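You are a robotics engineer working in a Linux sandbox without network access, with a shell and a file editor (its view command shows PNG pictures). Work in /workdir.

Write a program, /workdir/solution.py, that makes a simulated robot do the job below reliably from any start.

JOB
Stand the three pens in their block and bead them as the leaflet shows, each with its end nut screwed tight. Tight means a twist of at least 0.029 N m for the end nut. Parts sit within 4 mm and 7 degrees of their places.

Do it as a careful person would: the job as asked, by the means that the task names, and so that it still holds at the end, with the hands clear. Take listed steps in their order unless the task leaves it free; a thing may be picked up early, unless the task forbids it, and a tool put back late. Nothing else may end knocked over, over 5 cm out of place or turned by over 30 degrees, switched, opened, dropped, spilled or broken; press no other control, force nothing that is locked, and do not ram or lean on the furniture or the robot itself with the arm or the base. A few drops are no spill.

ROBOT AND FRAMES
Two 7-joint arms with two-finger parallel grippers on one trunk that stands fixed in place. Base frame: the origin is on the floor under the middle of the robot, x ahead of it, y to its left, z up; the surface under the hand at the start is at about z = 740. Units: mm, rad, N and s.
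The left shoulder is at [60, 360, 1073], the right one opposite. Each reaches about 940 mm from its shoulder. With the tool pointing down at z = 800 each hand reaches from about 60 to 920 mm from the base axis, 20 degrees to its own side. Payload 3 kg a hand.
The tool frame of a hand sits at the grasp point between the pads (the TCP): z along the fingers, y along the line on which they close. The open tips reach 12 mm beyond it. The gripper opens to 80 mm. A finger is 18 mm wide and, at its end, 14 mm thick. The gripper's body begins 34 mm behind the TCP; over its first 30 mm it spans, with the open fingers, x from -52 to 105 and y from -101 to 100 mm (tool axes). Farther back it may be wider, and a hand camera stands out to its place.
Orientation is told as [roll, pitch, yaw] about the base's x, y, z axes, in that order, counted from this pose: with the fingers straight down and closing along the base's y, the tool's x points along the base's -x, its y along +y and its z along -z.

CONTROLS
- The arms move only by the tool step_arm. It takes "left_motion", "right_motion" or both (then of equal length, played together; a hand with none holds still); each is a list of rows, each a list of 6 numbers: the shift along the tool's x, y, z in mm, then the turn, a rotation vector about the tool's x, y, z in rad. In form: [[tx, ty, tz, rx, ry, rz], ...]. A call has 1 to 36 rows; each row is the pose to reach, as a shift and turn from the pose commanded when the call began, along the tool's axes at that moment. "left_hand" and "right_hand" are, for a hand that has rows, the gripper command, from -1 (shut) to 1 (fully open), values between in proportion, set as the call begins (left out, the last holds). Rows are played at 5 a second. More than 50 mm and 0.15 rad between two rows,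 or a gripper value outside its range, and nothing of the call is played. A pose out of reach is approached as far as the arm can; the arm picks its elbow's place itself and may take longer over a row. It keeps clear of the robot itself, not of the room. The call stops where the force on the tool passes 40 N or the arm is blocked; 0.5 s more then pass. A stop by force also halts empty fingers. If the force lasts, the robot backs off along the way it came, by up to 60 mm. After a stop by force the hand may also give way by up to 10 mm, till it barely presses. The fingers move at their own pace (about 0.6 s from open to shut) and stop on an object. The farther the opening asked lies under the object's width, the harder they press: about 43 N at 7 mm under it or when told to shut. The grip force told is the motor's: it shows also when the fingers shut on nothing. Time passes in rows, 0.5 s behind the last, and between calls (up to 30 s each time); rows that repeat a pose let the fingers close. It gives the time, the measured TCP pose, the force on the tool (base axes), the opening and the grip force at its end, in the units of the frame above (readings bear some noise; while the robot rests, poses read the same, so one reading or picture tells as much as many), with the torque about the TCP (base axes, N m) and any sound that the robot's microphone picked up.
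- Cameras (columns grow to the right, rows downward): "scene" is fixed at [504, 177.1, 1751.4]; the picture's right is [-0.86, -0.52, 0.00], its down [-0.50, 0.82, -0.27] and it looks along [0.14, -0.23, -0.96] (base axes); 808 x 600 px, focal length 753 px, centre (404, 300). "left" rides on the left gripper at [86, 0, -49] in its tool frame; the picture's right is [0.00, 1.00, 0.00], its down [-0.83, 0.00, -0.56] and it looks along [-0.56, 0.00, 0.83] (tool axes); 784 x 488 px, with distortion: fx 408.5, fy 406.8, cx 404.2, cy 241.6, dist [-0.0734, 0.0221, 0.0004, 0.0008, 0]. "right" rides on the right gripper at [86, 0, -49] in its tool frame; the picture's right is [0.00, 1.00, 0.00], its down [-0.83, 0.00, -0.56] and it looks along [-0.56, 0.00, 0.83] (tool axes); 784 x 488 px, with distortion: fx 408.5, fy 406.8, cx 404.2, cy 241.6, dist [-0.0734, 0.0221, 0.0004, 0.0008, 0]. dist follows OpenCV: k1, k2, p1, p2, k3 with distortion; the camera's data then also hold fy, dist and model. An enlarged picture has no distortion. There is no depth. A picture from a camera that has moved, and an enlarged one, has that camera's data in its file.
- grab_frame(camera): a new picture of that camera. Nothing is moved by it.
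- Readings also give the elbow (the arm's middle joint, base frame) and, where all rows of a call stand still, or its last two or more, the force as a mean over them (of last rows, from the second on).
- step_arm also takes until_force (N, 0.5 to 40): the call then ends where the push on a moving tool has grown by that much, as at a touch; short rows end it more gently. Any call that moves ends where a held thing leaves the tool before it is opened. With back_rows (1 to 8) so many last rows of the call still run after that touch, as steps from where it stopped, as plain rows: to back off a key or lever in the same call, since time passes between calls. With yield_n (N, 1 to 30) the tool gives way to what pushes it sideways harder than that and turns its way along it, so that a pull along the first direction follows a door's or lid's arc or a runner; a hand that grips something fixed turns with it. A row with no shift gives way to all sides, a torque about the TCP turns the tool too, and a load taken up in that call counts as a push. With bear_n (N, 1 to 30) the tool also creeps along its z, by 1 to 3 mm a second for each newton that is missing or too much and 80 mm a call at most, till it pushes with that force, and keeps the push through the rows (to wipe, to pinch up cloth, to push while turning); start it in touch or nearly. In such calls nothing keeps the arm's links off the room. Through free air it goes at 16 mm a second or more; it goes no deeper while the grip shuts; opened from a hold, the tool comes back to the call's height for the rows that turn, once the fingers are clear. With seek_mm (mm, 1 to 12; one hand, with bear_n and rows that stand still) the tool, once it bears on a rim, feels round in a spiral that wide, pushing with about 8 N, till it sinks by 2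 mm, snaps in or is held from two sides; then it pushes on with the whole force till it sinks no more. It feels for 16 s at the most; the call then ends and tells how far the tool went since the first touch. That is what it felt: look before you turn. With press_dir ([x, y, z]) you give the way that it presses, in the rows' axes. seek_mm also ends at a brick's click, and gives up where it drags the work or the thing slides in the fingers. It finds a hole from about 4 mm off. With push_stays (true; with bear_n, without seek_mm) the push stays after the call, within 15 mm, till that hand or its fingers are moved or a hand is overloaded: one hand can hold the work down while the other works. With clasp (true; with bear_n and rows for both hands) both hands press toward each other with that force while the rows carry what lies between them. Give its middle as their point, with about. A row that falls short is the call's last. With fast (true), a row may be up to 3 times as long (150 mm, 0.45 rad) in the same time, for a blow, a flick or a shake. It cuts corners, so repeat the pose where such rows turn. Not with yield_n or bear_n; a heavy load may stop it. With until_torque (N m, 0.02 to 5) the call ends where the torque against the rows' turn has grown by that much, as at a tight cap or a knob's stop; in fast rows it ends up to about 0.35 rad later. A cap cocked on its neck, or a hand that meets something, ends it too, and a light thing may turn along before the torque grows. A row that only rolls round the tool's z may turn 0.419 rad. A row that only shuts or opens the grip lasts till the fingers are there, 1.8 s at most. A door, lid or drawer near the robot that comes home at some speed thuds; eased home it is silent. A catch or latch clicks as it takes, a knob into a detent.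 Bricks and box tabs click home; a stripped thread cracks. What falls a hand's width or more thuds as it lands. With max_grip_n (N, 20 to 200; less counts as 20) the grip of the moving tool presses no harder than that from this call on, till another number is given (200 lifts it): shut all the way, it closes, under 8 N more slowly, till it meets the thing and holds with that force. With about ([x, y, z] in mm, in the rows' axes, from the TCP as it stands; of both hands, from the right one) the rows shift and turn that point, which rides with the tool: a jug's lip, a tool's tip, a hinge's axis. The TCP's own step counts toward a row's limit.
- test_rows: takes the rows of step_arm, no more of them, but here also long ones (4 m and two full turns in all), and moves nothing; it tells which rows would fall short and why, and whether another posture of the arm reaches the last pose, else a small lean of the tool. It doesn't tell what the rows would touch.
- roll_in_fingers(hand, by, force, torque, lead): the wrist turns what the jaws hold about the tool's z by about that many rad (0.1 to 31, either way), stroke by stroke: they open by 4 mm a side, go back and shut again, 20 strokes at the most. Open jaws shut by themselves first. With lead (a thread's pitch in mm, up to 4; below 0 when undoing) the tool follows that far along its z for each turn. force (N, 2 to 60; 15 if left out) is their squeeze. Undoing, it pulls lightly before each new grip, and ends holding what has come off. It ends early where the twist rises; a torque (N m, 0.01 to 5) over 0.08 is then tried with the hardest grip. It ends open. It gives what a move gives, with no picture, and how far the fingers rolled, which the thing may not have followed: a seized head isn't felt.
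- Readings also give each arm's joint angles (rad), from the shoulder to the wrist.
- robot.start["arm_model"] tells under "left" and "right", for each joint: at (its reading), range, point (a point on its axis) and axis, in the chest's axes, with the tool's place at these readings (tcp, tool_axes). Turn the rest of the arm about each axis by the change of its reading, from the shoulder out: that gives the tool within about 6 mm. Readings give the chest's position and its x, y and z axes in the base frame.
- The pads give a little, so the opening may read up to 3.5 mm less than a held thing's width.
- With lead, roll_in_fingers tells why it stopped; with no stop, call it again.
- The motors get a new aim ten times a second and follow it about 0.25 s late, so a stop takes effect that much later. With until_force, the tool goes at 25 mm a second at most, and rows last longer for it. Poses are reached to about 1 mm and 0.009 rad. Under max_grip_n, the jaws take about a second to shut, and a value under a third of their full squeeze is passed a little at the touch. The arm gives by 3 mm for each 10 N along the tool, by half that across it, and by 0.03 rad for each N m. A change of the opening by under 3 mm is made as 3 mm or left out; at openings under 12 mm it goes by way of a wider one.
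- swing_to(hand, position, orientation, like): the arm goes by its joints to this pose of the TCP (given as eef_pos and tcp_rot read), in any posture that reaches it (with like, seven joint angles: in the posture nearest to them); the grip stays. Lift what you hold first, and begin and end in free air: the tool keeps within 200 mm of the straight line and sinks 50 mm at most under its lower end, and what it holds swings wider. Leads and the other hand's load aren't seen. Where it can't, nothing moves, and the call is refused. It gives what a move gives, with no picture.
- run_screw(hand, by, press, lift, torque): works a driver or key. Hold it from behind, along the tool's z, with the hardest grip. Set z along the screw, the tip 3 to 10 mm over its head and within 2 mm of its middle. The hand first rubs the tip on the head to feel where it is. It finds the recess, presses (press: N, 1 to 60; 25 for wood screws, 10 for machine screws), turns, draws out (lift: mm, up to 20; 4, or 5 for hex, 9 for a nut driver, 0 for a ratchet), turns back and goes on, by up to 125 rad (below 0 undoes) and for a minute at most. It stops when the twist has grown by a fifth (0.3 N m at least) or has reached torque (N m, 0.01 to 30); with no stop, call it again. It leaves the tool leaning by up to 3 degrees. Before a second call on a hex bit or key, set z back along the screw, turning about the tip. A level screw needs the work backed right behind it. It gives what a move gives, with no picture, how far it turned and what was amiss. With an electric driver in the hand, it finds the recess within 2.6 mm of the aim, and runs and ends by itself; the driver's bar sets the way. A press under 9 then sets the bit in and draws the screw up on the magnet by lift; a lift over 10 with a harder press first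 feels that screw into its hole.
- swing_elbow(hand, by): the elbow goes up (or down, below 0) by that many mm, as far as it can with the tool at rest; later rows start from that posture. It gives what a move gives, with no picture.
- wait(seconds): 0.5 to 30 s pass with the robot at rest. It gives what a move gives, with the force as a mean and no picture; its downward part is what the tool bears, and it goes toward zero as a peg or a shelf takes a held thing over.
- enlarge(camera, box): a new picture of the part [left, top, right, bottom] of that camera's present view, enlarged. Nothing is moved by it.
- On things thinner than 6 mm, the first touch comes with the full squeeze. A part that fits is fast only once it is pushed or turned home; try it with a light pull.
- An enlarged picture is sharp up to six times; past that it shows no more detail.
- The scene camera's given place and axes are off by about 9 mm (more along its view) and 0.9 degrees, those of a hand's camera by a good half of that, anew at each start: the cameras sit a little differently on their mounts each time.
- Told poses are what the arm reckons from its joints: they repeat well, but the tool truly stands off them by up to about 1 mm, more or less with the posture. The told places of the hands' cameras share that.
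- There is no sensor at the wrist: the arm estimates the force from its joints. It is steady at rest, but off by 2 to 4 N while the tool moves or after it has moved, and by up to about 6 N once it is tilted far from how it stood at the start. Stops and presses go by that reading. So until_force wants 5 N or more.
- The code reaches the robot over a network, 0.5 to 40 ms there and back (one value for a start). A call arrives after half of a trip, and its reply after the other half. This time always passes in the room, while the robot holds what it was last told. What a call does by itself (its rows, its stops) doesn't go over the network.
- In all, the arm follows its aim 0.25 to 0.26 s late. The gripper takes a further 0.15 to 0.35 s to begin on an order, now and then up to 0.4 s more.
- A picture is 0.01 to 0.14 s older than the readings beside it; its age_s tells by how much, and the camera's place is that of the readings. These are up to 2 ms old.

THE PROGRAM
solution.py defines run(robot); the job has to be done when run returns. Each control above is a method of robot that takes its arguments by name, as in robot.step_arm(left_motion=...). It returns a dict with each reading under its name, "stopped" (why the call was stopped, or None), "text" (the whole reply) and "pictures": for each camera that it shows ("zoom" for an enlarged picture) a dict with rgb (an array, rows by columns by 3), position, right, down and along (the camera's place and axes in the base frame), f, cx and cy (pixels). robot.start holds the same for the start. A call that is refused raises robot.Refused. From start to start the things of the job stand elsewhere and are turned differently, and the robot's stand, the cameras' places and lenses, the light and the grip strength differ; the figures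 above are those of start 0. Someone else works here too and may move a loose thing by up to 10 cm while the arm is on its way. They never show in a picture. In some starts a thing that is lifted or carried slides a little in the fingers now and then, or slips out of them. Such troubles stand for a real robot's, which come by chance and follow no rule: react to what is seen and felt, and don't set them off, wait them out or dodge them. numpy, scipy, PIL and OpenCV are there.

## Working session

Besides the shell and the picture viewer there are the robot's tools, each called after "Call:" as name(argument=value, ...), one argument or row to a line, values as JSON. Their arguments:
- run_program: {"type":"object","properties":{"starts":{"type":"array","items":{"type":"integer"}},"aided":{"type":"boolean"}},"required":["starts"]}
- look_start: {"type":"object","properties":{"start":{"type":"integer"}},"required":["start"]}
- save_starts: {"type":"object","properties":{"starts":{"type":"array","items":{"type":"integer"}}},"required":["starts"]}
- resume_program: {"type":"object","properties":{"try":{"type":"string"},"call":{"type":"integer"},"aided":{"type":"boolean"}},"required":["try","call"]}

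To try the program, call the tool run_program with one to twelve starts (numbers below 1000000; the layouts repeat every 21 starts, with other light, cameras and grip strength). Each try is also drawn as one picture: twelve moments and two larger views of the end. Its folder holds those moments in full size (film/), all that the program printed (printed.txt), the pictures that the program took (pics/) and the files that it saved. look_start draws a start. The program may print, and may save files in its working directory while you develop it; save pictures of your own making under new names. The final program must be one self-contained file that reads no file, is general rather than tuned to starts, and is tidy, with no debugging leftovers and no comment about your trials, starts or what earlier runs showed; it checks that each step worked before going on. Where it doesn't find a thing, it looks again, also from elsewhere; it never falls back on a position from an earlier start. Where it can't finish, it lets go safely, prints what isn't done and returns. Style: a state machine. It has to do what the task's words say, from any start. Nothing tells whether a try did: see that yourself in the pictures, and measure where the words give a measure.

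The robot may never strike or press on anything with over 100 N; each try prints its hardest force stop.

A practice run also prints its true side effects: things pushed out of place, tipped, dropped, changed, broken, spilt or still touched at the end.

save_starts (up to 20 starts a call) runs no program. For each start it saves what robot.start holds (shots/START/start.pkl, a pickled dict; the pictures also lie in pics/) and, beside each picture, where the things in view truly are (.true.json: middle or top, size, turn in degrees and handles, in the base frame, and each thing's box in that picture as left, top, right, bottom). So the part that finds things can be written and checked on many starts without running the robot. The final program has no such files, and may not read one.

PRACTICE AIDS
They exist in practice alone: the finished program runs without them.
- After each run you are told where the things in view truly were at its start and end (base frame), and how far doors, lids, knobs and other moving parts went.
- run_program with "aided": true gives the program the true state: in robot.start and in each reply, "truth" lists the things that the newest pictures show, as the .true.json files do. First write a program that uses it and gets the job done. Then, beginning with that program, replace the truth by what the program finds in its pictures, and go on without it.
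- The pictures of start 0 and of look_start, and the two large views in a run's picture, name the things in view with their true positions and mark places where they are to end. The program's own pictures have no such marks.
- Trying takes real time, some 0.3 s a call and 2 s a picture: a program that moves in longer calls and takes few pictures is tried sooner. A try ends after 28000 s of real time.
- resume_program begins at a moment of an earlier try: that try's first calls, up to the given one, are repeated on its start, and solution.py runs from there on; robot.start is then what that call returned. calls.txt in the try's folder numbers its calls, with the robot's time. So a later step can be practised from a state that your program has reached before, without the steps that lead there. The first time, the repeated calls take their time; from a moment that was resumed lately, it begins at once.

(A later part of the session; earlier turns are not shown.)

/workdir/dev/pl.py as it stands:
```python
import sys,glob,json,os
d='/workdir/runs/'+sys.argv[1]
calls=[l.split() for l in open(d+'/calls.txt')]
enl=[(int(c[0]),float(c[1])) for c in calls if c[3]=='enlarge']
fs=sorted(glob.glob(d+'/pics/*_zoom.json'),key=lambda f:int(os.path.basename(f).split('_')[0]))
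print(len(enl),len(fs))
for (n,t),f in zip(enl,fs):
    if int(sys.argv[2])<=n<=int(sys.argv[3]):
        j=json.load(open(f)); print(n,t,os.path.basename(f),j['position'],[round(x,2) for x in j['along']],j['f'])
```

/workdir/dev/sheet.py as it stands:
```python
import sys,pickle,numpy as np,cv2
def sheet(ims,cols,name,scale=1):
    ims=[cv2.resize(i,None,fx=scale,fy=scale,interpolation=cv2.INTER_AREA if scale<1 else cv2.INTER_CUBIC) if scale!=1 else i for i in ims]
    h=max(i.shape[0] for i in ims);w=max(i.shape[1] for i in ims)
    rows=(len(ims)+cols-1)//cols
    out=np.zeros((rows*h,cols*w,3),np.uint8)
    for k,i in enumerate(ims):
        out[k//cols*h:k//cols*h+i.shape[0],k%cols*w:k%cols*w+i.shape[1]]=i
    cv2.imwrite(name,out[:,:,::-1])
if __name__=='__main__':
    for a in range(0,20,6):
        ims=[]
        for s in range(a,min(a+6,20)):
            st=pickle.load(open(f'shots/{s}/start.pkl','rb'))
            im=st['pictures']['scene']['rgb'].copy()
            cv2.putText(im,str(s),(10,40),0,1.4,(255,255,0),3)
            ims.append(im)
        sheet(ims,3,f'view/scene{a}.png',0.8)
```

Call:
run_program(
  starts=[208,209,210,211,212,213,214,215,216,217,218,219],
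)

```text
start 208: the program ran to its end; ended at 1603 s after 1128 calls; force stops 0; side effects: none; picture: runs/071_start208/film.png
truly, at the start (base frame, mm): pen block middle [719.0, 156.0, 763.0], turned -163.0 degrees; pink pen middle [759.0, 332.0, 759.0], turned -99.0 degrees; white round bead middle [604.0, -259.0, 750.0], turned 109.0 degrees; red diamond bead middle [784.0, 57.0, 750.0], turned -130.0 degrees; yellow round bead middle [784.0, -148.0, 758.0], turned 3.0 degrees; teal pen middle [751.0, 281.0, 759.0], turned -99.0 degrees; blue barrel bead middle [839.0, -322.0, 750.0], turned 147.0 degrees; white diamond bead middle [641.0, 20.0, 750.0], turned 61.0 degrees; green round bead middle [714.0, -6.0, 750.0], turned 78.0 degrees; black pen middle [767.0, 381.0, 759.0], turned -99.0 degrees; orange round bead middle [878.0, -153.0, 750.0], turned 134.0 degrees; purple barrel bead middle [765.0, -55.0, 750.0], turned 6.0 degrees; pink diamond bead middle [582.0, -195.0, 750.0], turned 148.0 degrees; end nut middle [730.0, -219.0, 756.0], turned -90.0 degrees; end nut middle [730.0, -171.0, 756.0], turned -90.0 degrees; end nut middle [780.0, -267.0, 756.0], turned -90.0 degrees
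truly, at the end (base frame, mm): pen block middle [661.0, 50.0, 763.0], turned -82.0 degrees; pink pen middle [651.0, 118.0, 822.0], turned -94.0 degrees; white round bead middle [651.0, 118.0, 840.0], turned -133.0 degrees; red diamond bead middle [651.0, 117.0, 860.0], turned 9.0 degrees; yellow round bead middle [651.0, 117.0, 880.0], turned -34.0 degrees; teal pen middle [662.0, 50.0, 822.0], turned -92.0 degrees; blue barrel bead middle [662.0, 49.0, 840.0], turned -170.0 degrees; white diamond bead middle [662.0, 49.0, 860.0], turned 75.0 degrees; green round bead middle [662.0, 49.0, 880.0], turned 90.0 degrees; black pen middle [671.0, -20.0, 822.0], turned -91.0 degrees; orange round bead middle [671.0, -21.0, 840.0], turned -103.0 degrees; purple barrel bead middle [670.0, -21.0, 860.0], turned 146.0 degrees; pink diamond bead middle [670.0, -22.0, 880.0], turned 159.0 degrees; end nut middle [662.0, 49.0, 898.0], turned -65.0 degrees; end nut middle [651.0, 117.0, 898.0], turned -98.0 degrees; end nut middle [669.0, -22.0, 898.0], turned -57.0 degrees
Setback in fetch: the white diamond bead is not where it was
The black pen stands.
The teal pen stands.
The pink pen stands.
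The white round bead is on the pink pen.
The blue barrel bead is on the teal pen.
The orange round bead is on the black pen.
The red diamond bead is on the pink pen.
The white diamond bead is on the teal pen.
Setback in thread: the right arm did not get to [755. -55. 935.]: stopped in row 3 (right hand): the held thing left the tool; the commanded pose is now the measured one
The purple barrel bead is on the black pen.
The yellow round bead is on the pink pen.
The green round bead is on the teal pen.
The pink diamond bead is on the black pen.
The steel nut is on the pink pen.
The steel nut is on the teal pen.
The steel nut is on the black pen.
The nut on the black pen is tight.
The nut on the teal pen is tight.
The nut on the pink pen is tight.
The three pens are beaded and their nuts are tight.

start 209: the program ran to its end; ended at 2171 s after 1617 calls; force stops 0; side effects: none; picture: runs/071_start209/film.png
truly, at the start (base frame, mm): pen block middle [675.0, 125.0, 763.0], turned 142.0 degrees; pink pen middle [831.0, 312.0, 759.0], turned -89.0 degrees; white round bead middle [586.0, -286.0, 750.0], turned -22.0 degrees; red diamond bead middle [646.0, -49.0, 750.0], turned 126.0 degrees; yellow round bead middle [803.0, -134.0, 758.0], turned 69.0 degrees; teal pen middle [833.0, 261.0, 759.0], turned -89.0 degrees; blue barrel bead middle [869.0, -236.0, 750.0], turned 163.0 degrees; white diamond bead middle [711.0, -98.0, 758.0], turned -142.0 degrees; green round bead middle [815.0, -35.0, 750.0], turned -118.0 degrees; black pen middle [830.0, 362.0, 759.0], turned -89.0 degrees; orange round bead middle [687.0, -361.0, 750.0], turned -3.0 degrees; purple barrel bead middle [808.0, 78.0, 750.0], turned -59.0 degrees; pink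 diamond bead middle [641.0, -232.0, 750.0], turned -115.0 degrees; end nut middle [730.0, -219.0, 756.0], turned -90.0 degrees; end nut middle [730.0, -171.0, 756.0], turned -90.0 degrees; end nut middle [780.0, -267.0, 756.0], turned -90.0 degrees
truly, at the end (base frame, mm): pen block middle [647.0, 53.0, 763.0], turned 98.0 degrees; pink pen middle [658.0, -18.0, 822.0], turned -93.0 degrees; white round bead middle [659.0, -18.0, 840.0], turned 7.0 degrees; red diamond bead middle [659.0, -18.0, 860.0], turned 125.0 degrees; yellow round bead middle [660.0, -19.0, 880.0], turned 98.0 degrees; teal pen middle [649.0, 53.0, 822.0], turned 41.0 degrees; blue barrel bead middle [649.0, 54.0, 840.0], turned -148.0 degrees; white diamond bead middle [650.0, 54.0, 860.0], turned 162.0 degrees; green round bead middle [650.0, 54.0, 880.0], turned 137.0 degrees; black pen middle [638.0, 122.0, 822.0], turned -94.0 degrees; orange round bead middle [639.0, 122.0, 840.0], turned 34.0 degrees; purple barrel bead middle [639.0, 122.0, 860.0], turned -27.0 degrees; pink diamond bead middle [639.0, 122.0, 880.0], turned 149.0 degrees; end nut middle [651.0, 53.0, 898.0], turned -67.0 degrees; end nut middle [660.0, -20.0, 898.0], turned -106.0 degrees; end nut middle [639.0, 122.0, 898.0], turned -60.0 degrees
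The pink pen stands.
Setback in insert: the left arm was stopped in its swing: stopped (left hand): the held thing left the tool; the commanded pose is now the measured one
Setback in fetch: the teal pen is not where it was
The teal pen stands.
The black pen stands.
The white round bead is on the pink pen.
The blue barrel bead is on the teal pen.
The orange round bead is on the black pen.
The red diamond bead is on the pink pen.
The white diamond bead is on the teal pen.
Setback in thread: the purple barrel bead does not sit well in the fingers
The purple barrel bead is on the black pen.
The yellow round bead is on the pink pen.
The green round bead is on the teal pen.
The pink diamond bead is on the black pen.
The steel nut is on the pink pen.
The steel nut is on the teal pen.
Setback in lift: the steel nut does not sit well in the fingers
Setback in lift: the steel nut does not sit well in the fingers
Setback in lift: the steel nut does not sit well in the fingers
Setback in lift: the steel nut does not sit well in the fingers
Setback in lift: the steel nut does not sit well in the fingers
Setback in lift: the steel nut does not sit well in the fingers
The steel nut is on the black pen.
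The nut on the pink pen is tight.
The nut on the teal pen is tight.
The nut on the black pen is tight.
The three pens are beaded and their nuts are tight.

start 210: the program ran to its end; ended at 1423 s after 1007 calls; force stops 0; side effects: none; picture: runs/071_start210/film.png
truly, at the start (base frame, mm): pen block middle [709.0, 71.0, 763.0], turned 20.0 degrees; pink pen middle [728.0, 247.0, 759.0], turned -84.0 degrees; white round bead middle [741.0, -403.0, 750.0], turned 113.0 degrees; red diamond bead middle [597.0, -187.0, 750.0], turned -127.0 degrees; yellow round bead middle [657.0, -129.0, 750.0], turned 132.0 degrees; teal pen middle [734.0, 196.0, 759.0], turned -84.0 degrees; blue barrel bead middle [642.0, -338.0, 750.0], turned -41.0 degrees; white diamond bead middle [592.0, -61.0, 750.0], turned 68.0 degrees; green round bead middle [720.0, -40.0, 750.0], turned 43.0 degrees; black pen middle [723.0, 296.0, 759.0], turned -84.0 degrees; orange round bead middle [913.0, -250.0, 750.0], turned -35.0 degrees; purple barrel bead middle [770.0, -60.0, 750.0], turned -160.0 degrees; pink diamond bead middle [625.0, -282.0, 750.0], turned 180.0 degrees; end nut middle [787.0, -275.0, 756.0], turned -95.0 degrees; end nut middle [791.0, -227.0, 756.0], turned -95.0 degrees; end nut middle [834.0, -341.0, 754.0], turned 91.0 degrees
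truly, at the end (base frame, mm): pen block middle [646.0, 52.0, 763.0], turned 107.0 degrees; pink pen middle [669.0, -15.0, 822.0], turned -88.0 degrees; white round bead middle [670.0, -16.0, 840.0], turned 137.0 degrees; red diamond bead middle [671.0, -16.0, 860.0], turned -118.0 degrees; yellow round bead middle [672.0, -16.0, 880.0], turned 85.0 degrees; teal pen middle [648.0, 52.0, 822.0], turned -60.0 degrees; blue barrel bead middle [649.0, 52.0, 840.0], turned 4.0 degrees; white diamond bead middle [650.0, 52.0, 860.0], turned 73.0 degrees; green round bead middle [651.0, 53.0, 880.0], turned -68.0 degrees; black pen middle [627.0, 118.0, 822.0], turned -85.0 degrees; orange round bead middle [628.0, 118.0, 840.0], turned -89.0 degrees; purple barrel bead middle [628.0, 118.0, 860.0], turned 99.0 degrees; pink diamond bead middle [629.0, 117.0, 880.0], turned -146.0 degrees; end nut middle [652.0, 53.0, 898.0], turned -60.0 degrees; end nut middle [672.0, -16.0, 898.0], turned -101.0 degrees; end nut middle [630.0, 117.0, 898.0], turned -106.0 degrees
The pink pen stands.
The teal pen stands.
The black pen stands.
The white round bead is on the pink pen.
The blue barrel bead is on the teal pen.
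The orange round bead is on the black pen.
The red diamond bead is on the pink pen.
The white diamond bead is on the teal pen.
The purple barrel bead is on the black pen.
The yellow round bead is on the pink pen.
The green round bead is on the teal pen.
Setback in fetch: the pink diamond bead is not where it was
The pink diamond bead is on the black pen.
The steel nut is on the pink pen.
The steel nut is on the teal pen.
The steel nut is on the black pen.
The nut on the pink pen is tight.
The nut on the teal pen is tight.
The nut on the black pen is tight.
The three pens are beaded and their nuts are tight.

start 211: the program ran to its end; ended at 1401 s after 991 calls; force stops 0; side effects: none; picture: runs/071_start211/film.png
truly, at the start (base frame, mm): pen block middle [734.0, 130.0, 763.0], turned -179.0 degrees; pink pen middle [664.0, 297.0, 759.0], turned -89.0 degrees; white round bead middle [620.0, -401.0, 750.0], turned 119.0 degrees; red diamond bead middle [712.0, -132.0, 758.0], turned -160.0 degrees; yellow round bead middle [785.0, -16.0, 750.0], turned 64.0 degrees; teal pen middle [666.0, 245.0, 759.0], turned -89.0 degrees; blue barrel bead middle [606.0, -266.0, 758.0], turned -76.0 degrees; white diamond bead middle [651.0, 46.0, 750.0], turned 147.0 degrees; green round bead middle [806.0, -68.0, 750.0], turned 139.0 degrees; black pen middle [663.0, 347.0, 759.0], turned -89.0 degrees; orange round bead middle [837.0, -379.0, 750.0], turned -173.0 degrees; purple barrel bead middle [828.0, -136.0, 750.0], turned 33.0 degrees; pink diamond bead middle [606.0, -220.0, 758.0], turned -103.0 degrees; end nut middle [654.0, -231.0, 756.0], turned -103.0 degrees; end nut middle [693.0, -197.0, 755.0], turned -130.0 degrees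; end nut middle [692.0, -289.0, 756.0], turned -103.0 degrees
truly, at the end (base frame, mm): pen block middle [650.0, 25.0, 763.0], turned -90.0 degrees; pink pen middle [651.0, 94.0, 822.0], turned -104.0 degrees; white round bead middle [651.0, 94.0, 840.0], turned 154.0 degrees; red diamond bead middle [651.0, 93.0, 860.0], turned 100.0 degrees; yellow round bead middle [652.0, 93.0, 880.0], turned -5.0 degrees; teal pen middle [650.0, 26.0, 822.0], turned -102.0 degrees; blue barrel bead middle [649.0, 26.0, 840.0], turned -18.0 degrees; white diamond bead middle [650.0, 27.0, 860.0], turned -21.0 degrees; green round bead middle [649.0, 27.0, 880.0], turned 92.0 degrees; black pen middle [650.0, -46.0, 822.0], turned -103.0 degrees; orange round bead middle [650.0, -47.0, 840.0], turned -146.0 degrees; purple barrel bead middle [650.0, -47.0, 860.0], turned 33.0 degrees; pink diamond bead middle [651.0, -47.0, 880.0], turned -98.0 degrees; end nut middle [649.0, 26.0, 898.0], turned -98.0 degrees; end nut middle [652.0, 93.0, 898.0], turned -69.0 degrees; end nut middle [651.0, -47.0, 898.0], turned -69.0 degrees
The black pen stands.
The teal pen stands.
The pink pen stands.
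The white round bead is on the pink pen.
The blue barrel bead is on the teal pen.
The orange round bead is on the black pen.
The red diamond bead is on the pink pen.
The white diamond bead is on the teal pen.
The purple barrel bead is on the black pen.
The yellow round bead is on the pink pen.
The green round bead is on the teal pen.
The pink diamond bead is on the black pen.
The steel nut is on the pink pen.
The steel nut is on the teal pen.
The steel nut is on the black pen.
The nut on the black pen is tight.
The nut on the teal pen is tight.
The nut on the pink pen is tight.
The three pens are beaded and their nuts are tight.

start 212: the program ran to its end; ended at 1536 s after 1098 calls; force stops 0; side effects: none; picture: runs/071_start212/film.png
truly, at the start (base frame, mm): pen block middle [740.0, 60.0, 763.0], turned -90.0 degrees; pink pen middle [716.0, 352.0, 759.0], turned -85.0 degrees; white round bead middle [616.0, -182.0, 750.0], turned -64.0 degrees; red diamond bead middle [640.0, -121.0, 750.0], turned -36.0 degrees; yellow round bead middle [842.0, -4.0, 750.0], turned -24.0 degrees; teal pen middle [720.0, 301.0, 759.0], turned -85.0 degrees; blue barrel bead middle [787.0, -376.0, 750.0], turned -138.0 degrees; white diamond bead middle [827.0, -75.0, 750.0], turned 94.0 degrees; green round bead middle [660.0, -35.0, 750.0], turned 77.0 degrees; black pen middle [712.0, 401.0, 759.0], turned -85.0 degrees; orange round bead middle [832.0, -399.0, 750.0], turned 154.0 degrees; purple barrel bead middle [601.0, -21.0, 750.0], turned -171.0 degrees; pink diamond bead middle [706.0, -240.0, 758.0], turned -88.0 degrees; end nut middle [756.0, -238.0, 756.0], turned -88.0 degrees; end nut middle [754.0, -190.0, 756.0], turned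 -88.0 degrees; end nut middle [800.0, -270.0, 754.0], turned -89.0 degrees
truly, at the end (base frame, mm): pen block middle [682.0, 39.0, 763.0], turned -82.0 degrees; pink pen middle [673.0, 107.0, 822.0], turned -94.0 degrees; white round bead middle [673.0, 107.0, 840.0], turned -43.0 degrees; red diamond bead middle [673.0, 106.0, 860.0], turned -45.0 degrees; yellow round bead middle [673.0, 106.0, 880.0], turned 7.0 degrees; teal pen middle [683.0, 38.0, 822.0], turned -71.0 degrees; blue barrel bead middle [683.0, 38.0, 840.0], turned -102.0 degrees; white diamond bead middle [684.0, 38.0, 860.0], turned 98.0 degrees; green round bead middle [684.0, 38.0, 880.0], turned 112.0 degrees; black pen middle [692.0, -32.0, 822.0], turned -93.0 degrees; orange round bead middle [692.0, -33.0, 840.0], turned -180.0 degrees; purple barrel bead middle [693.0, -34.0, 860.0], turned -175.0 degrees; pink diamond bead middle [693.0, -34.0, 880.0], turned -93.0 degrees; end nut middle [685.0, 37.0, 898.0], turned -67.0 degrees; end nut middle [673.0, 106.0, 898.0], turned -101.0 degrees; end nut middle [693.0, -34.0, 898.0], turned -57.0 degrees
The black pen stands.
The teal pen stands.
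The pink pen stands.
Setback in thread: the white round bead does not go onto the rod
The white round bead is on the pink pen.
The blue barrel bead is on the teal pen.
The orange round bead is on the black pen.
The red diamond bead is on the pink pen.
The white diamond bead is on the teal pen.
The purple barrel bead is on the black pen.
The yellow round bead is on the pink pen.
The green round bead is on the teal pen.
The pink diamond bead is on the black pen.
The steel nut is on the pink pen.
The steel nut is on the teal pen.
The steel nut is on the black pen.
The nut on the black pen is tight.
The nut on the teal pen is tight.
The nut on the pink pen is tight.
The three pens are beaded and their nuts are tight.

start 213: the program ran to its end; ended at 1506 s after 1071 calls; force stops 0; side effects: none; picture: runs/071_start213/film.png
truly, at the start (base frame, mm): pen block middle [747.0, 192.0, 763.0], turned 1.0 degrees; pink pen middle [848.0, 367.0, 759.0], turned -105.0 degrees; white round bead middle [600.0, -300.0, 750.0], turned 164.0 degrees; red diamond bead middle [849.0, 96.0, 750.0], turned 42.0 degrees; yellow round bead middle [789.0, 118.0, 750.0], turned -93.0 degrees; teal pen middle [835.0, 317.0, 759.0], turned -105.0 degrees; blue barrel bead middle [747.0, -288.0, 750.0], turned -35.0 degrees; white diamond bead middle [719.0, 82.0, 750.0], turned 144.0 degrees; green round bead middle [663.0, 34.0, 750.0], turned 23.0 degrees; black pen middle [861.0, 415.0, 759.0], turned -105.0 degrees; orange round bead middle [811.0, -273.0, 750.0], turned -52.0 degrees; purple barrel bead middle [835.0, 263.0, 750.0], turned 16.0 degrees; pink diamond bead middle [689.0, -148.0, 758.0], turned -85.0 degrees; end nut middle [739.0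, -144.0, 756.0], turned -85.0 degrees; end nut middle [735.0, -96.0, 756.0], turned -85.0 degrees; end nut middle [762.0, -249.0, 746.0], turned -82.0 degrees
truly, at the end (base frame, mm): pen block middle [601.0, 25.0, 763.0], turned 90.0 degrees; pink pen middle [601.0, -46.0, 822.0], turned -100.0 degrees; red diamond bead middle [602.0, -47.0, 860.0], turned 38.0 degrees; yellow round bead middle [602.0, -47.0, 880.0], turned -111.0 degrees; teal pen middle [600.0, 25.0, 822.0], turned -77.0 degrees; blue barrel bead middle [599.0, 25.0, 840.0], turned -12.0 degrees; white diamond bead middle [598.0, 25.0, 860.0], turned -90.0 degrees; green round bead middle [598.0, 26.0, 880.0], turned 170.0 degrees; black pen middle [601.0, 95.0, 822.0], turned -100.0 degrees; orange round bead middle [601.0, 96.0, 840.0], turned -13.0 degrees; purple barrel bead middle [601.0, 96.0, 860.0], turned 45.0 degrees; pink diamond bead middle [601.0, 95.0, 880.0], turned -48.0 degrees; end nut middle [598.0, 26.0, 898.0], turned -65.0 degrees; end nut middle [602.0, -46.0, 898.0], turned -72.0 degrees; end nut middle [601.0, 95.0, 898.0], turned 74.0 degrees; handle ring middle [740.0, -680.0, 790.0], turned -70.0 degrees
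Setback in set_down: the right arm did not get to [ 763. -249.  798.]: stopped in row 1 (right hand): the held thing left the tool; the commanded pose is now the measured one
The pink pen stands.
The teal pen stands.
The black pen stands.
The white round bead is on the pink pen.
The blue barrel bead is on the teal pen.
The orange round bead is on the black pen.
The red diamond bead is on the pink pen.
The white diamond bead is on the teal pen.
The purple barrel bead is on the black pen.
The yellow round bead is on the pink pen.
The green round bead is on the teal pen.
The pink diamond bead is on the black pen.
Setback in thread: the right arm did not get to [734. -97. 935.]: stopped in row 6 (right hand): the held thing left the tool; the commanded pose is now the measured one
The steel nut is on the pink pen.
The steel nut is on the teal pen.
The steel nut is on the black pen.
The nut on the pink pen is tight.
The nut on the teal pen is tight.
The nut on the black pen is tight.
The three pens are beaded and their nuts are tight.

start 214: the program ran to its end; ended at 1576 s after 1134 calls; force stops 0; side effects: none; picture: runs/071_start214/film.png
truly, at the start (base frame, mm): pen block middle [643.0, 369.0, 763.0], turned -82.0 degrees; pink pen middle [823.0, 385.0, 759.0], turned -83.0 degrees; white round bead middle [638.0, -197.0, 750.0], turned -100.0 degrees; red diamond bead middle [650.0, 112.0, 750.0], turned -90.0 degrees; yellow round bead middle [887.0, 111.0, 750.0], turned 42.0 degrees; teal pen middle [830.0, 334.0, 759.0], turned -83.0 degrees; blue barrel bead middle [738.0, -227.0, 758.0], turned -177.0 degrees; white diamond bead middle [842.0, 30.0, 750.0], turned 64.0 degrees; green round bead middle [709.0, 137.0,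 750.0], turned -116.0 degrees; black pen middle [817.0, 434.0, 759.0], turned -83.0 degrees; orange round bead middle [762.0, -283.0, 750.0], turned 116.0 degrees; purple barrel bead middle [716.0, 88.0, 750.0], turned -100.0 degrees; pink diamond bead middle [730.0, -169.0, 758.0], turned -90.0 degrees; end nut middle [780.0, -169.0, 756.0], turned -90.0 degrees; end nut middle [786.0, -104.0, 754.0], turned -109.0 degrees; end nut middle [834.0, -203.0, 754.0], turned -77.0 degrees
truly, at the end (base frame, mm): pen block middle [647.0, -45.0, 763.0], turned -90.0 degrees; pink pen middle [646.0, 25.0, 822.0], turned 147.0 degrees; white round bead middle [645.0, 24.0, 840.0], turned -137.0 degrees; red diamond bead middle [645.0, 23.0, 860.0], turned -33.0 degrees; yellow round bead middle [645.0, 23.0, 880.0], turned -69.0 degrees; teal pen middle [646.0, -46.0, 822.0], turned -78.0 degrees; blue barrel bead middle [645.0, -46.0, 840.0], turned -116.0 degrees; white diamond bead middle [645.0, -47.0, 860.0], turned 134.0 degrees; green round bead middle [644.0, -47.0, 880.0], turned -58.0 degrees; black pen middle [648.0, -116.0, 822.0], turned -104.0 degrees; orange round bead middle [649.0, -116.0, 840.0], turned 98.0 degrees; purple barrel bead middle [649.0, -117.0, 860.0], turned -25.0 degrees; pink diamond bead middle [649.0, -117.0, 880.0], turned 175.0 degrees; end nut middle [643.0, -47.0, 898.0], turned -71.0 degrees; end nut middle [644.0, 23.0, 898.0], turned -123.0 degrees; end nut middle [649.0, -117.0, 898.0], turned -74.0 degrees
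The black pen stands.
The teal pen stands.
Setback in insert: the pink pen is not between the fingers
The pink pen stands.
The white round bead is on the pink pen.
The blue barrel bead is on the teal pen.
The orange round bead is on the black pen.
The red diamond bead is on the pink pen.
The white diamond bead is on the teal pen.
The purple barrel bead is on the black pen.
The yellow round bead is on the pink pen.
The green round bead is on the teal pen.
The pink diamond bead is on the black pen.
The steel nut is on the pink pen.
The steel nut is on the teal pen.
The steel nut is on the black pen.
The nut on the black pen is tight.
The nut on the teal pen is tight.
The nut on the pink pen is tight.
The three pens are beaded and their nuts are tight.

start 215: the program ran to its end; ended at 1397 s after 983 calls; force stops 0; side effects: none; picture: runs/071_start215/film.png
truly, at the start (base frame, mm): pen block middle [723.0, -42.0, 763.0], turned 176.0 degrees; pink pen middle [692.0, 288.0, 759.0], turned -101.0 degrees; white round bead middle [589.0, -339.0, 750.0], turned 76.0 degrees; red diamond bead middle [843.0, 64.0, 750.0], turned 0.0 degrees; yellow round bead middle [597.0, 89.0, 750.0], turned 91.0 degrees; teal pen middle [682.0, 238.0, 759.0], turned -101.0 degrees; blue barrel bead middle [753.0, -395.0, 750.0], turned 32.0 degrees; white diamond bead middle [799.0, 100.0, 750.0], turned -137.0 degrees; green round bead middle [727.0, 157.0, 750.0], turned 131.0 degrees; black pen middle [701.0, 337.0, 759.0], turned -101.0 degrees; orange round bead middle [846.0, -366.0, 750.0], turned 128.0 degrees; purple barrel bead middle [650.0, -113.0, 750.0], turned 30.0 degrees; pink diamond bead middle [588.0, -137.0, 750.0], turned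 -72.0 degrees; end nut middle [730.0, -269.0, 756.0], turned -90.0 degrees; end nut middle [753.0, -209.0, 754.0], turned -3.0 degrees; end nut middle [780.0, -317.0, 756.0], turned -90.0 degrees
truly, at the end (base frame, mm): pen block middle [649.0, 51.0, 763.0], turned 99.0 degrees; pink pen middle [660.0, -19.0, 822.0], turned -93.0 degrees; white round bead middle [660.0, -19.0, 840.0], turned 104.0 degrees; red diamond bead middle [661.0, -20.0, 860.0], turned 159.0 degrees; yellow round bead middle [661.0, -20.0, 880.0], turned 57.0 degrees; teal pen middle [650.0, 51.0, 822.0], turned -93.0 degrees; blue barrel bead middle [650.0, 51.0, 840.0], turned 58.0 degrees; white diamond bead middle [651.0, 51.0, 860.0], turned -133.0 degrees; green round bead middle [651.0, 51.0, 880.0], turned -123.0 degrees; black pen middle [638.0, 120.0, 822.0], turned -93.0 degrees; orange round bead middle [638.0, 119.0, 840.0], turned 163.0 degrees; purple barrel bead middle [639.0, 119.0, 860.0], turned -26.0 degrees; pink diamond bead middle [639.0, 119.0, 880.0], turned -67.0 degrees; end nut middle [651.0, 51.0, 898.0], turned -67.0 degrees; end nut middle [662.0, -20.0, 898.0], turned -63.0 degrees; end nut middle [638.0, 119.0, 898.0], turned -49.0 degrees
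The pink pen stands.
The teal pen stands.
The black pen stands.
The white round bead is on the pink pen.
The blue barrel bead is on the teal pen.
The orange round bead is on the black pen.
The red diamond bead is on the pink pen.
The white diamond bead is on the teal pen.
The purple barrel bead is on the black pen.
The yellow round bead is on the pink pen.
The green round bead is on the teal pen.
The pink diamond bead is on the black pen.
The steel nut is on the pink pen.
The steel nut is on the teal pen.
The steel nut is on the black pen.
The nut on the pink pen is tight.
The nut on the teal pen is tight.
The nut on the black pen is tight.
The three pens are beaded and their nuts are tight.

start 216: the program ran to its end; ended at 1395 s after 1008 calls; force stops 0; side effects: none; picture: runs/071_start216/film.png
truly, at the start (base frame, mm): pen block middle [772.0, 139.0, 763.0], turned -169.0 degrees; pink pen middle [664.0, 311.0, 759.0], turned -84.0 degrees; white round bead middle [680.0, -267.0, 758.0], turned -90.0 degrees; red diamond bead middle [610.0, 129.0, 750.0], turned 34.0 degrees; yellow round bead middle [650.0, -58.0, 750.0], turned 149.0 degrees; teal pen middle [669.0, 260.0, 759.0], turned -84.0 degrees; blue barrel bead middle [680.0, -398.0, 750.0], turned 47.0 degrees; white diamond bead middle [853.0, 24.0, 750.0], turned 46.0 degrees; green round bead middle [765.0, 43.0, 750.0], turned 157.0 degrees; black pen middle [658.0, 361.0, 759.0], turned -84.0 degrees; orange round bead middle [898.0, -265.0, 750.0], turned 19.0 degrees; purple barrel bead middle [735.0, -102.0, 758.0], turned 178.0 degrees; pink diamond bead middle [593.0, -213.0, 750.0], turned 69.0 degrees; end nut middle [730.0, -219.0, 756.0], turned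 -90.0 degrees; end nut middle [730.0, -171.0, 756.0], turned -90.0 degrees; end nut middle [780.0, -267.0, 756.0], turned -90.0 degrees
truly, at the end (base frame, mm): pen block middle [648.0, 26.0, 763.0], turned -83.0 degrees; pink pen middle [640.0, 94.0, 822.0], turned -96.0 degrees; white round bead middle [640.0, 93.0, 840.0], turned -55.0 degrees; red diamond bead middle [640.0, 93.0, 860.0], turned -51.0 degrees; yellow round bead middle [640.0, 92.0, 880.0], turned 174.0 degrees; teal pen middle [649.0, 26.0, 822.0], turned -72.0 degrees; blue barrel bead middle [650.0, 27.0, 840.0], turned 82.0 degrees; white diamond bead middle [650.0, 28.0, 860.0], turned 53.0 degrees; green round bead middle [651.0, 28.0, 880.0], turned 84.0 degrees; black pen middle [658.0, -44.0, 822.0], turned -94.0 degrees; orange round bead middle [659.0, -43.0, 840.0], turned -1.0 degrees; purple barrel bead middle [660.0, -43.0, 860.0], turned 96.0 degrees; pink diamond bead middle [660.0, -43.0, 880.0], turned 75.0 degrees; end nut middle [651.0, 28.0, 898.0], turned -68.0 degrees; end nut middle [640.0, 92.0, 898.0], turned -126.0 degrees; end nut middle [661.0, -44.0, 898.0], turned -60.0 degrees
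The black pen stands.
The teal pen stands.
The pink pen stands.
The white round bead is on the pink pen.
The blue barrel bead is on the teal pen.
The orange round bead is on the black pen.
The red diamond bead is on the pink pen.
The white diamond bead is on the teal pen.
The purple barrel bead is on the black pen.
The yellow round bead is on the pink pen.
The green round bead is on the teal pen.
The pink diamond bead is on the black pen.
The steel nut is on the pink pen.
The steel nut is on the teal pen.
The steel nut is on the black pen.
The nut on the black pen is tight.
The nut on the teal pen is tight.
The nut on the pink pen is tight.
The three pens are beaded and their nuts are tight.

start 217: the program ran to its end; ended at 1720 s after 1265 calls; force stops 0; side effects: none; picture: runs/071_start217/film.png
truly, at the start (base frame, mm): pen block middle [764.0, 200.0, 763.0], turned -58.0 degrees; pink pen middle [768.0, 419.0, 759.0], turned -89.0 degrees; white round bead middle [599.0, -138.0, 750.0], turned -55.0 degrees; red diamond bead middle [604.0, -13.0, 750.0], turned -69.0 degrees; yellow round bead middle [597.0, 51.0, 750.0], turned -63.0 degrees; teal pen middle [769.0, 368.0, 759.0], turned -89.0 degrees; blue barrel bead middle [816.0, -272.0, 750.0], turned 15.0 degrees; white diamond bead middle [622.0, 159.0, 750.0], turned -107.0 degrees; green round bead middle [613.0, 205.0, 750.0], turned 173.0 degrees; black pen middle [768.0, 469.0, 759.0], turned -89.0 degrees; orange round bead middle [658.0, -258.0, 750.0], turned 137.0 degrees; purple barrel bead middle [576.0, 120.0, 750.0], turned 124.0 degrees; pink diamond bead middle [652.0, -120.0, 758.0], turned 63.0 degrees; end nut middle [725.0, -137.0, 756.0], turned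 -97.0 degrees; end nut middle [717.0, -45.0, 754.0], turned -10.0 degrees; end nut middle [769.0, -190.0, 756.0], turned -97.0 degrees
truly, at the end (base frame, mm): pen block middle [600.0, 26.0, 763.0], turned -90.0 degrees; pink pen middle [602.0, 96.0, 822.0], turned -102.0 degrees; white round bead middle [602.0, 96.0, 840.0], turned -92.0 degrees; red diamond bead middle [603.0, 96.0, 860.0], turned -31.0 degrees; yellow round bead middle [603.0, 96.0, 880.0], turned 89.0 degrees; teal pen middle [601.0, 25.0, 822.0], turned -77.0 degrees; blue barrel bead middle [601.0, 25.0, 840.0], turned 46.0 degrees; white diamond bead middle [602.0, 25.0, 860.0], turned 2.0 degrees; green round bead middle [602.0, 24.0, 880.0], turned -132.0 degrees; black pen middle [601.0, -45.0, 822.0], turned -100.0 degrees; orange round bead middle [601.0, -45.0, 840.0], turned 151.0 degrees; purple barrel bead middle [601.0, -45.0, 860.0], turned -49.0 degrees; pink diamond bead middle [601.0, -45.0, 880.0], turned -30.0 degrees; end nut middle [601.0, 25.0, 898.0], turned -70.0 degrees; end nut middle [604.0, 95.0, 898.0], turned -56.0 degrees; end nut middle [601.0, -45.0, 898.0], turned -72.0 degrees
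Setback in fetch: the white diamond bead is not where it was
The black pen stands.
The teal pen stands.
The pink pen stands.
The white round bead is on the pink pen.
The blue barrel bead is on the teal pen.
The orange round bead is on the black pen.
The red diamond bead is on the pink pen.
The white diamond bead is on the teal pen.
The purple barrel bead is on the black pen.
The yellow round bead is on the pink pen.
The green round bead is on the teal pen.
The pink diamond bead is on the black pen.
Setback in thread: the right arm did not get to [633.  65. 935.]: stopped in row 10 (right hand): the held thing left the tool; the commanded pose is now the measured one
Setback in set_down: the left arm did not get to [674. 162. 935.]: stopped in row 6 (left hand): the held thing left the tool; the commanded pose is now the measured one
Setback in set_down: the left arm did not get to [705. 180. 767.]: stopped in row 1 (left hand): the held thing left the tool; the commanded pose is now the measured one
The steel nut is on the pink pen.
The steel nut is on the teal pen.
The steel nut is on the black pen.
The nut on the black pen is tight.
The nut on the teal pen is tight.
The nut on the pink pen is tight.
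The three pens are beaded and their nuts are tight.

start 218: the program ran to its end; ended at 1396 s after 999 calls; force stops 0; side effects: none; picture: runs/071_start218/film.png
truly, at the start (base frame, mm): pen block middle [604.0, 134.0, 763.0], turned -87.0 degrees; pink pen middle [723.0, 443.0, 759.0], turned -97.0 degrees; white round bead middle [704.0, -245.0, 750.0], turned 24.0 degrees; red diamond bead middle [775.0, 85.0, 750.0], turned 83.0 degrees; yellow round bead middle [788.0, 143.0, 750.0], turned 9.0 degrees; teal pen middle [717.0, 392.0, 759.0], turned -97.0 degrees; blue barrel bead middle [724.0, -231.0, 750.0], turned -117.0 degrees; white diamond bead middle [739.0, -36.0, 758.0], turned 17.0 degrees; green round bead middle [770.0, 333.0, 750.0], turned -127.0 degrees; black pen middle [728.0, 492.0, 759.0], turned -97.0 degrees; orange round bead middle [649.0, -232.0, 750.0], turned 95.0 degrees; purple barrel bead middle [705.0, 178.0, 750.0], turned 51.0 degrees; pink diamond bead middle [689.0, -125.0, 758.0], turned 0.0 degrees; end nut middle [730.0, -119.0, 756.0], turned -90.0 degrees; end nut middle [730.0, -71.0, 756.0], turned -90.0 degrees; end nut middle [795.0, -168.0, 754.0], turned -121.0 degrees
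truly, at the end (base frame, mm): pen block middle [611.0, 25.0, 763.0], turned -98.0 degrees; pink pen middle [620.0, 93.0, 822.0], turned -86.0 degrees; white round bead middle [620.0, 92.0, 840.0], turned 36.0 degrees; red diamond bead middle [620.0, 92.0, 860.0], turned 97.0 degrees; yellow round bead middle [620.0, 91.0, 880.0], turned -1.0 degrees; teal pen middle [611.0, 25.0, 822.0], turned -87.0 degrees; blue barrel bead middle [610.0, 25.0, 840.0], turned -129.0 degrees; white diamond bead middle [611.0, 24.0, 860.0], turned -41.0 degrees; green round bead middle [610.0, 25.0, 880.0], turned -158.0 degrees; black pen middle [602.0, -45.0, 822.0], turned -131.0 degrees; orange round bead middle [603.0, -46.0, 840.0], turned 98.0 degrees; purple barrel bead middle [603.0, -46.0, 860.0], turned 120.0 degrees; pink diamond bead middle [603.0, -47.0, 880.0], turned 17.0 degrees; end nut middle [620.0, 91.0, 898.0], turned -107.0 degrees; end nut middle [604.0, -47.0, 898.0], turned -81.0 degrees; end nut middle [611.0, 25.0, 898.0], turned -43.0 degrees
Setback in insert: the left arm did not get to [619. 173. 885.]: stopped in row 1 (left hand): the held thing left the tool; the commanded pose is now the measured one
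The black pen stands.
The teal pen stands.
The pink pen stands.
The white round bead is on the pink pen.
The blue barrel bead is on the teal pen.
The orange round bead is on the black pen.
The red diamond bead is on the pink pen.
The white diamond bead is on the teal pen.
The purple barrel bead is on the black pen.
The yellow round bead is on the pink pen.
The green round bead is on the teal pen.
The pink diamond bead is on the black pen.
The steel nut is on the pink pen.
The steel nut is on the teal pen.
The steel nut is on the black pen.
The nut on the black pen is tight.
The nut on the teal pen is tight.
The nut on the pink pen is tight.
The three pens are beaded and their nuts are tight.

start 219: the program ran to its end; ended at 1497 s after 1095 calls; force stops 0; side effects: none; picture: runs/071_start219/film.png
truly, at the start (base frame, mm): pen block middle [757.0, 74.0, 763.0], turned -87.0 degrees; pink pen middle [682.0, 346.0, 759.0], turned -92.0 degrees; white round bead middle [728.0, -334.0, 750.0], turned 53.0 degrees; red diamond bead middle [689.0, -55.0, 750.0], turned 179.0 degrees; yellow round bead middle [675.0, 138.0, 750.0], turned 169.0 degrees; teal pen middle [679.0, 295.0, 759.0], turned -92.0 degrees; blue barrel bead middle [780.0, -350.0, 750.0], turned -86.0 degrees; white diamond bead middle [638.0, -64.0, 750.0], turned -47.0 degrees; green round bead middle [849.0, 98.0, 750.0], turned -74.0 degrees; black pen middle [684.0, 396.0, 759.0], turned -92.0 degrees; orange round bead middle [791.0, -195.0, 750.0], turned 142.0 degrees; purple barrel bead middle [584.0, 51.0, 750.0], turned -169.0 degrees; pink diamond bead middle [603.0, -269.0, 758.0], turned -27.0 degrees; end nut middle [665.0, -251.0, 756.0], turned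 -82.0 degrees; end nut middle [592.0, -160.0, 754.0], turned -135.0 degrees; end nut middle [736.0, -293.0, 754.0], turned -97.0 degrees
truly, at the end (base frame, mm): pen block middle [660.0, -10.0, 763.0], turned -83.0 degrees; pink pen middle [650.0, 59.0, 822.0], turned -74.0 degrees; white round bead middle [650.0, 59.0, 840.0], turned 164.0 degrees; red diamond bead middle [649.0, 59.0, 860.0], turned -159.0 degrees; yellow round bead middle [649.0, 58.0, 880.0], turned -142.0 degrees; teal pen middle [660.0, -11.0, 822.0], turned -75.0 degrees; blue barrel bead middle [660.0, -11.0, 840.0], turned -50.0 degrees; white diamond bead middle [659.0, -11.0, 860.0], turned -29.0 degrees; green round bead middle [659.0, -11.0, 880.0], turned -72.0 degrees; black pen middle [669.0, -80.0, 822.0], turned -95.0 degrees; orange round bead middle [669.0, -80.0, 840.0], turned 179.0 degrees; purple barrel bead middle [668.0, -80.0, 860.0], turned -178.0 degrees; pink diamond bead middle [668.0, -80.0, 880.0], turned -62.0 degrees; end nut middle [660.0, -11.0, 898.0], turned -65.0 degrees; end nut middle [649.0, 59.0, 898.0], turned -18.0 degrees; end nut middle [669.0, -80.0, 898.0], turned 55.0 degrees
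Setback in fetch: the fingers did not get hold of the steel nut
The black pen stands.
The teal pen stands.
The pink pen stands.
The white round bead is on the pink pen.
The blue barrel bead is on the teal pen.
The orange round bead is on the black pen.
The red diamond bead is on the pink pen.
The white diamond bead is on the teal pen.
The purple barrel bead is on the black pen.
The yellow round bead is on the pink pen.
The green round bead is on the teal pen.
The pink diamond bead is on the black pen.
The steel nut is on the pink pen.
The steel nut is on the teal pen.
The steel nut is on the black pen.
The nut on the black pen is tight.
The nut on the teal pen is tight.
The nut on the pink pen is tight.
The three pens are beaded and their nuts are tight.
```

View /workdir/runs/071_start213/film.png

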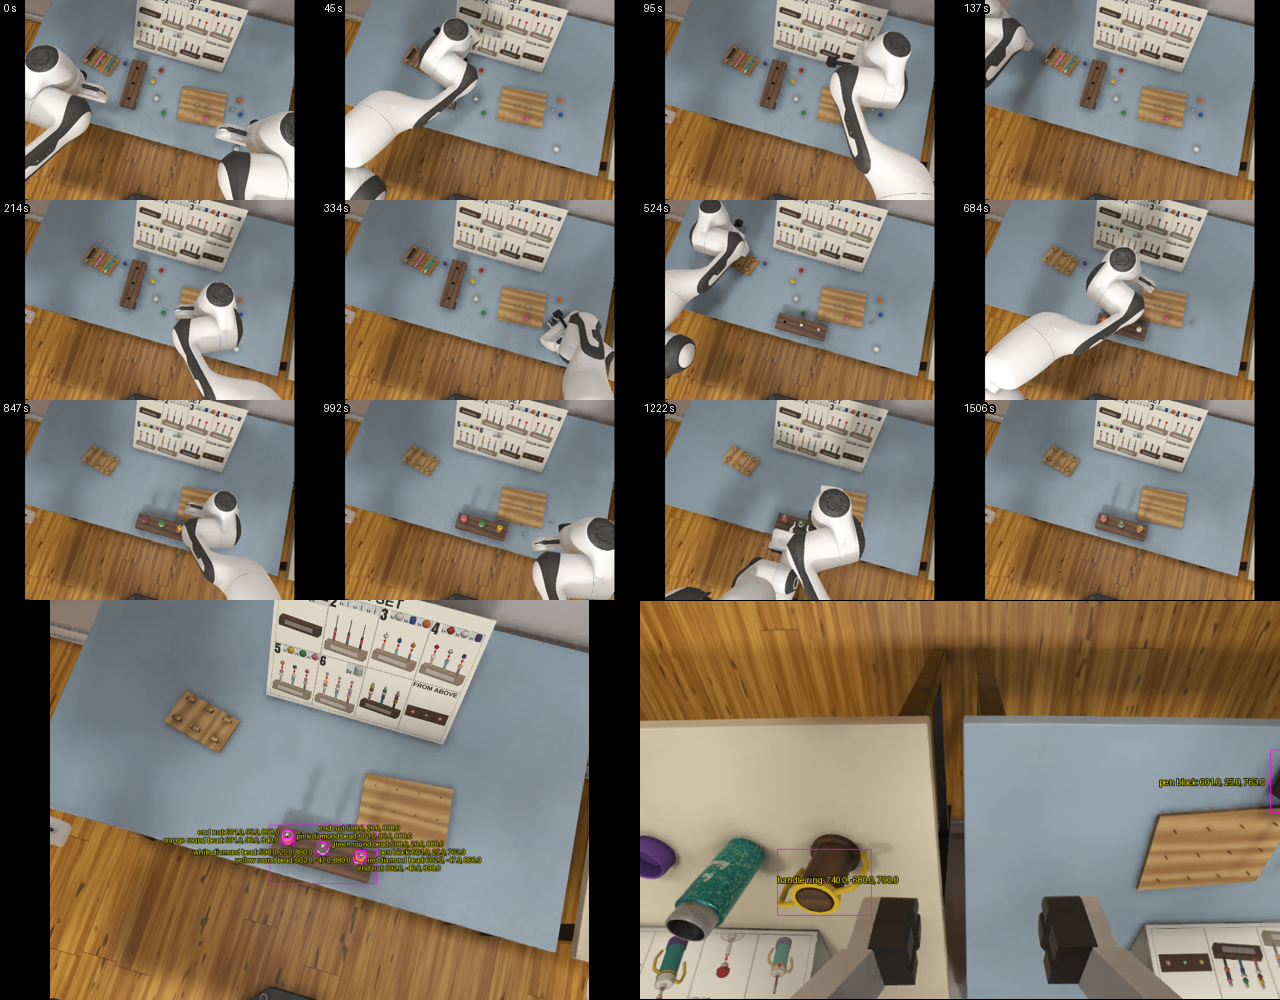

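```bash
cd /workdir && cp solution.py dev/solution_071.py && rm -rf dev/src_071 && cp -r src dev/src_071 && ls runs/071_start213 runs/071_start213/film && grep -c . runs/071_start213/calls.txt && grep -n "roll_in_fingers" runs/071_start213/calls.txt | cut -c1-300 | tail -12
```

```text
runs/071_start213:
calls.txt
film
film.png
pics
printed.txt
solution.py

runs/071_start213/film:
00_0s.png
01_45s.png
02_95s.png
03_137s.png
04_214s.png
05_334s.png
06_524s.png
07_684s.png
08_847s.png
09_992s.png
10_1222s.png
11_1506s.png
1071
929:929 1198.0 s roll_in_fingers
930:930 1209.9 s roll_in_fingers
984:984 1325.9 s roll_in_fingers
985:985 1337.7 s roll_in_fingers
1040:1040 1456.0 s roll_in_fingers
1041:1041 1467.8 s roll_in_fingers
```

```bash
cd /workdir && python3 dev/pl.py 071_start213 1040 1071 | tail -20; cat dev/ps.py | head -30
```

```text
236 236
1052 1483.6 1117_zoom.json [420.7, -107.3, 960.8] [0.86, 0.01, -0.51] 721.0
1054 1485.1 1119_zoom.json [421.5, 12.5, 961.5] [0.86, 0.0, -0.51] 716.7
1060 1494.1 1125_zoom.json [421.7, -35.9, 961.4] [0.86, 0.0, -0.51] 718.8
1062 1495.4 1127_zoom.json [420.5, 84.0, 962.5] [0.86, 0.0, -0.52] 721.7
1064 1497.3 1129_zoom.json [421.3, 33.6, 960.4] [0.86, 0.01, -0.51] 716.0
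1066 1498.8 1131_zoom.json [420.6, 153.6, 962.1] [0.86, -0.0, -0.51] 722.2
import sys,cv2
sys.path.insert(0,'/workdir/dev')
from sheet import sheet
ims=[]
for n in sys.argv[4:]:
    im=cv2.imread(f'/workdir/runs/{sys.argv[1]}/pics/{int(n):03d}_zoom.png')[:,:,::-1].copy(); cv2.putText(im,n,(5,25),0,0.9,(255,255,0),2); ims.append(im)
sheet(ims,int(sys.argv[2]),'/workdir/view/a.png',float(sys.argv[3]))
```

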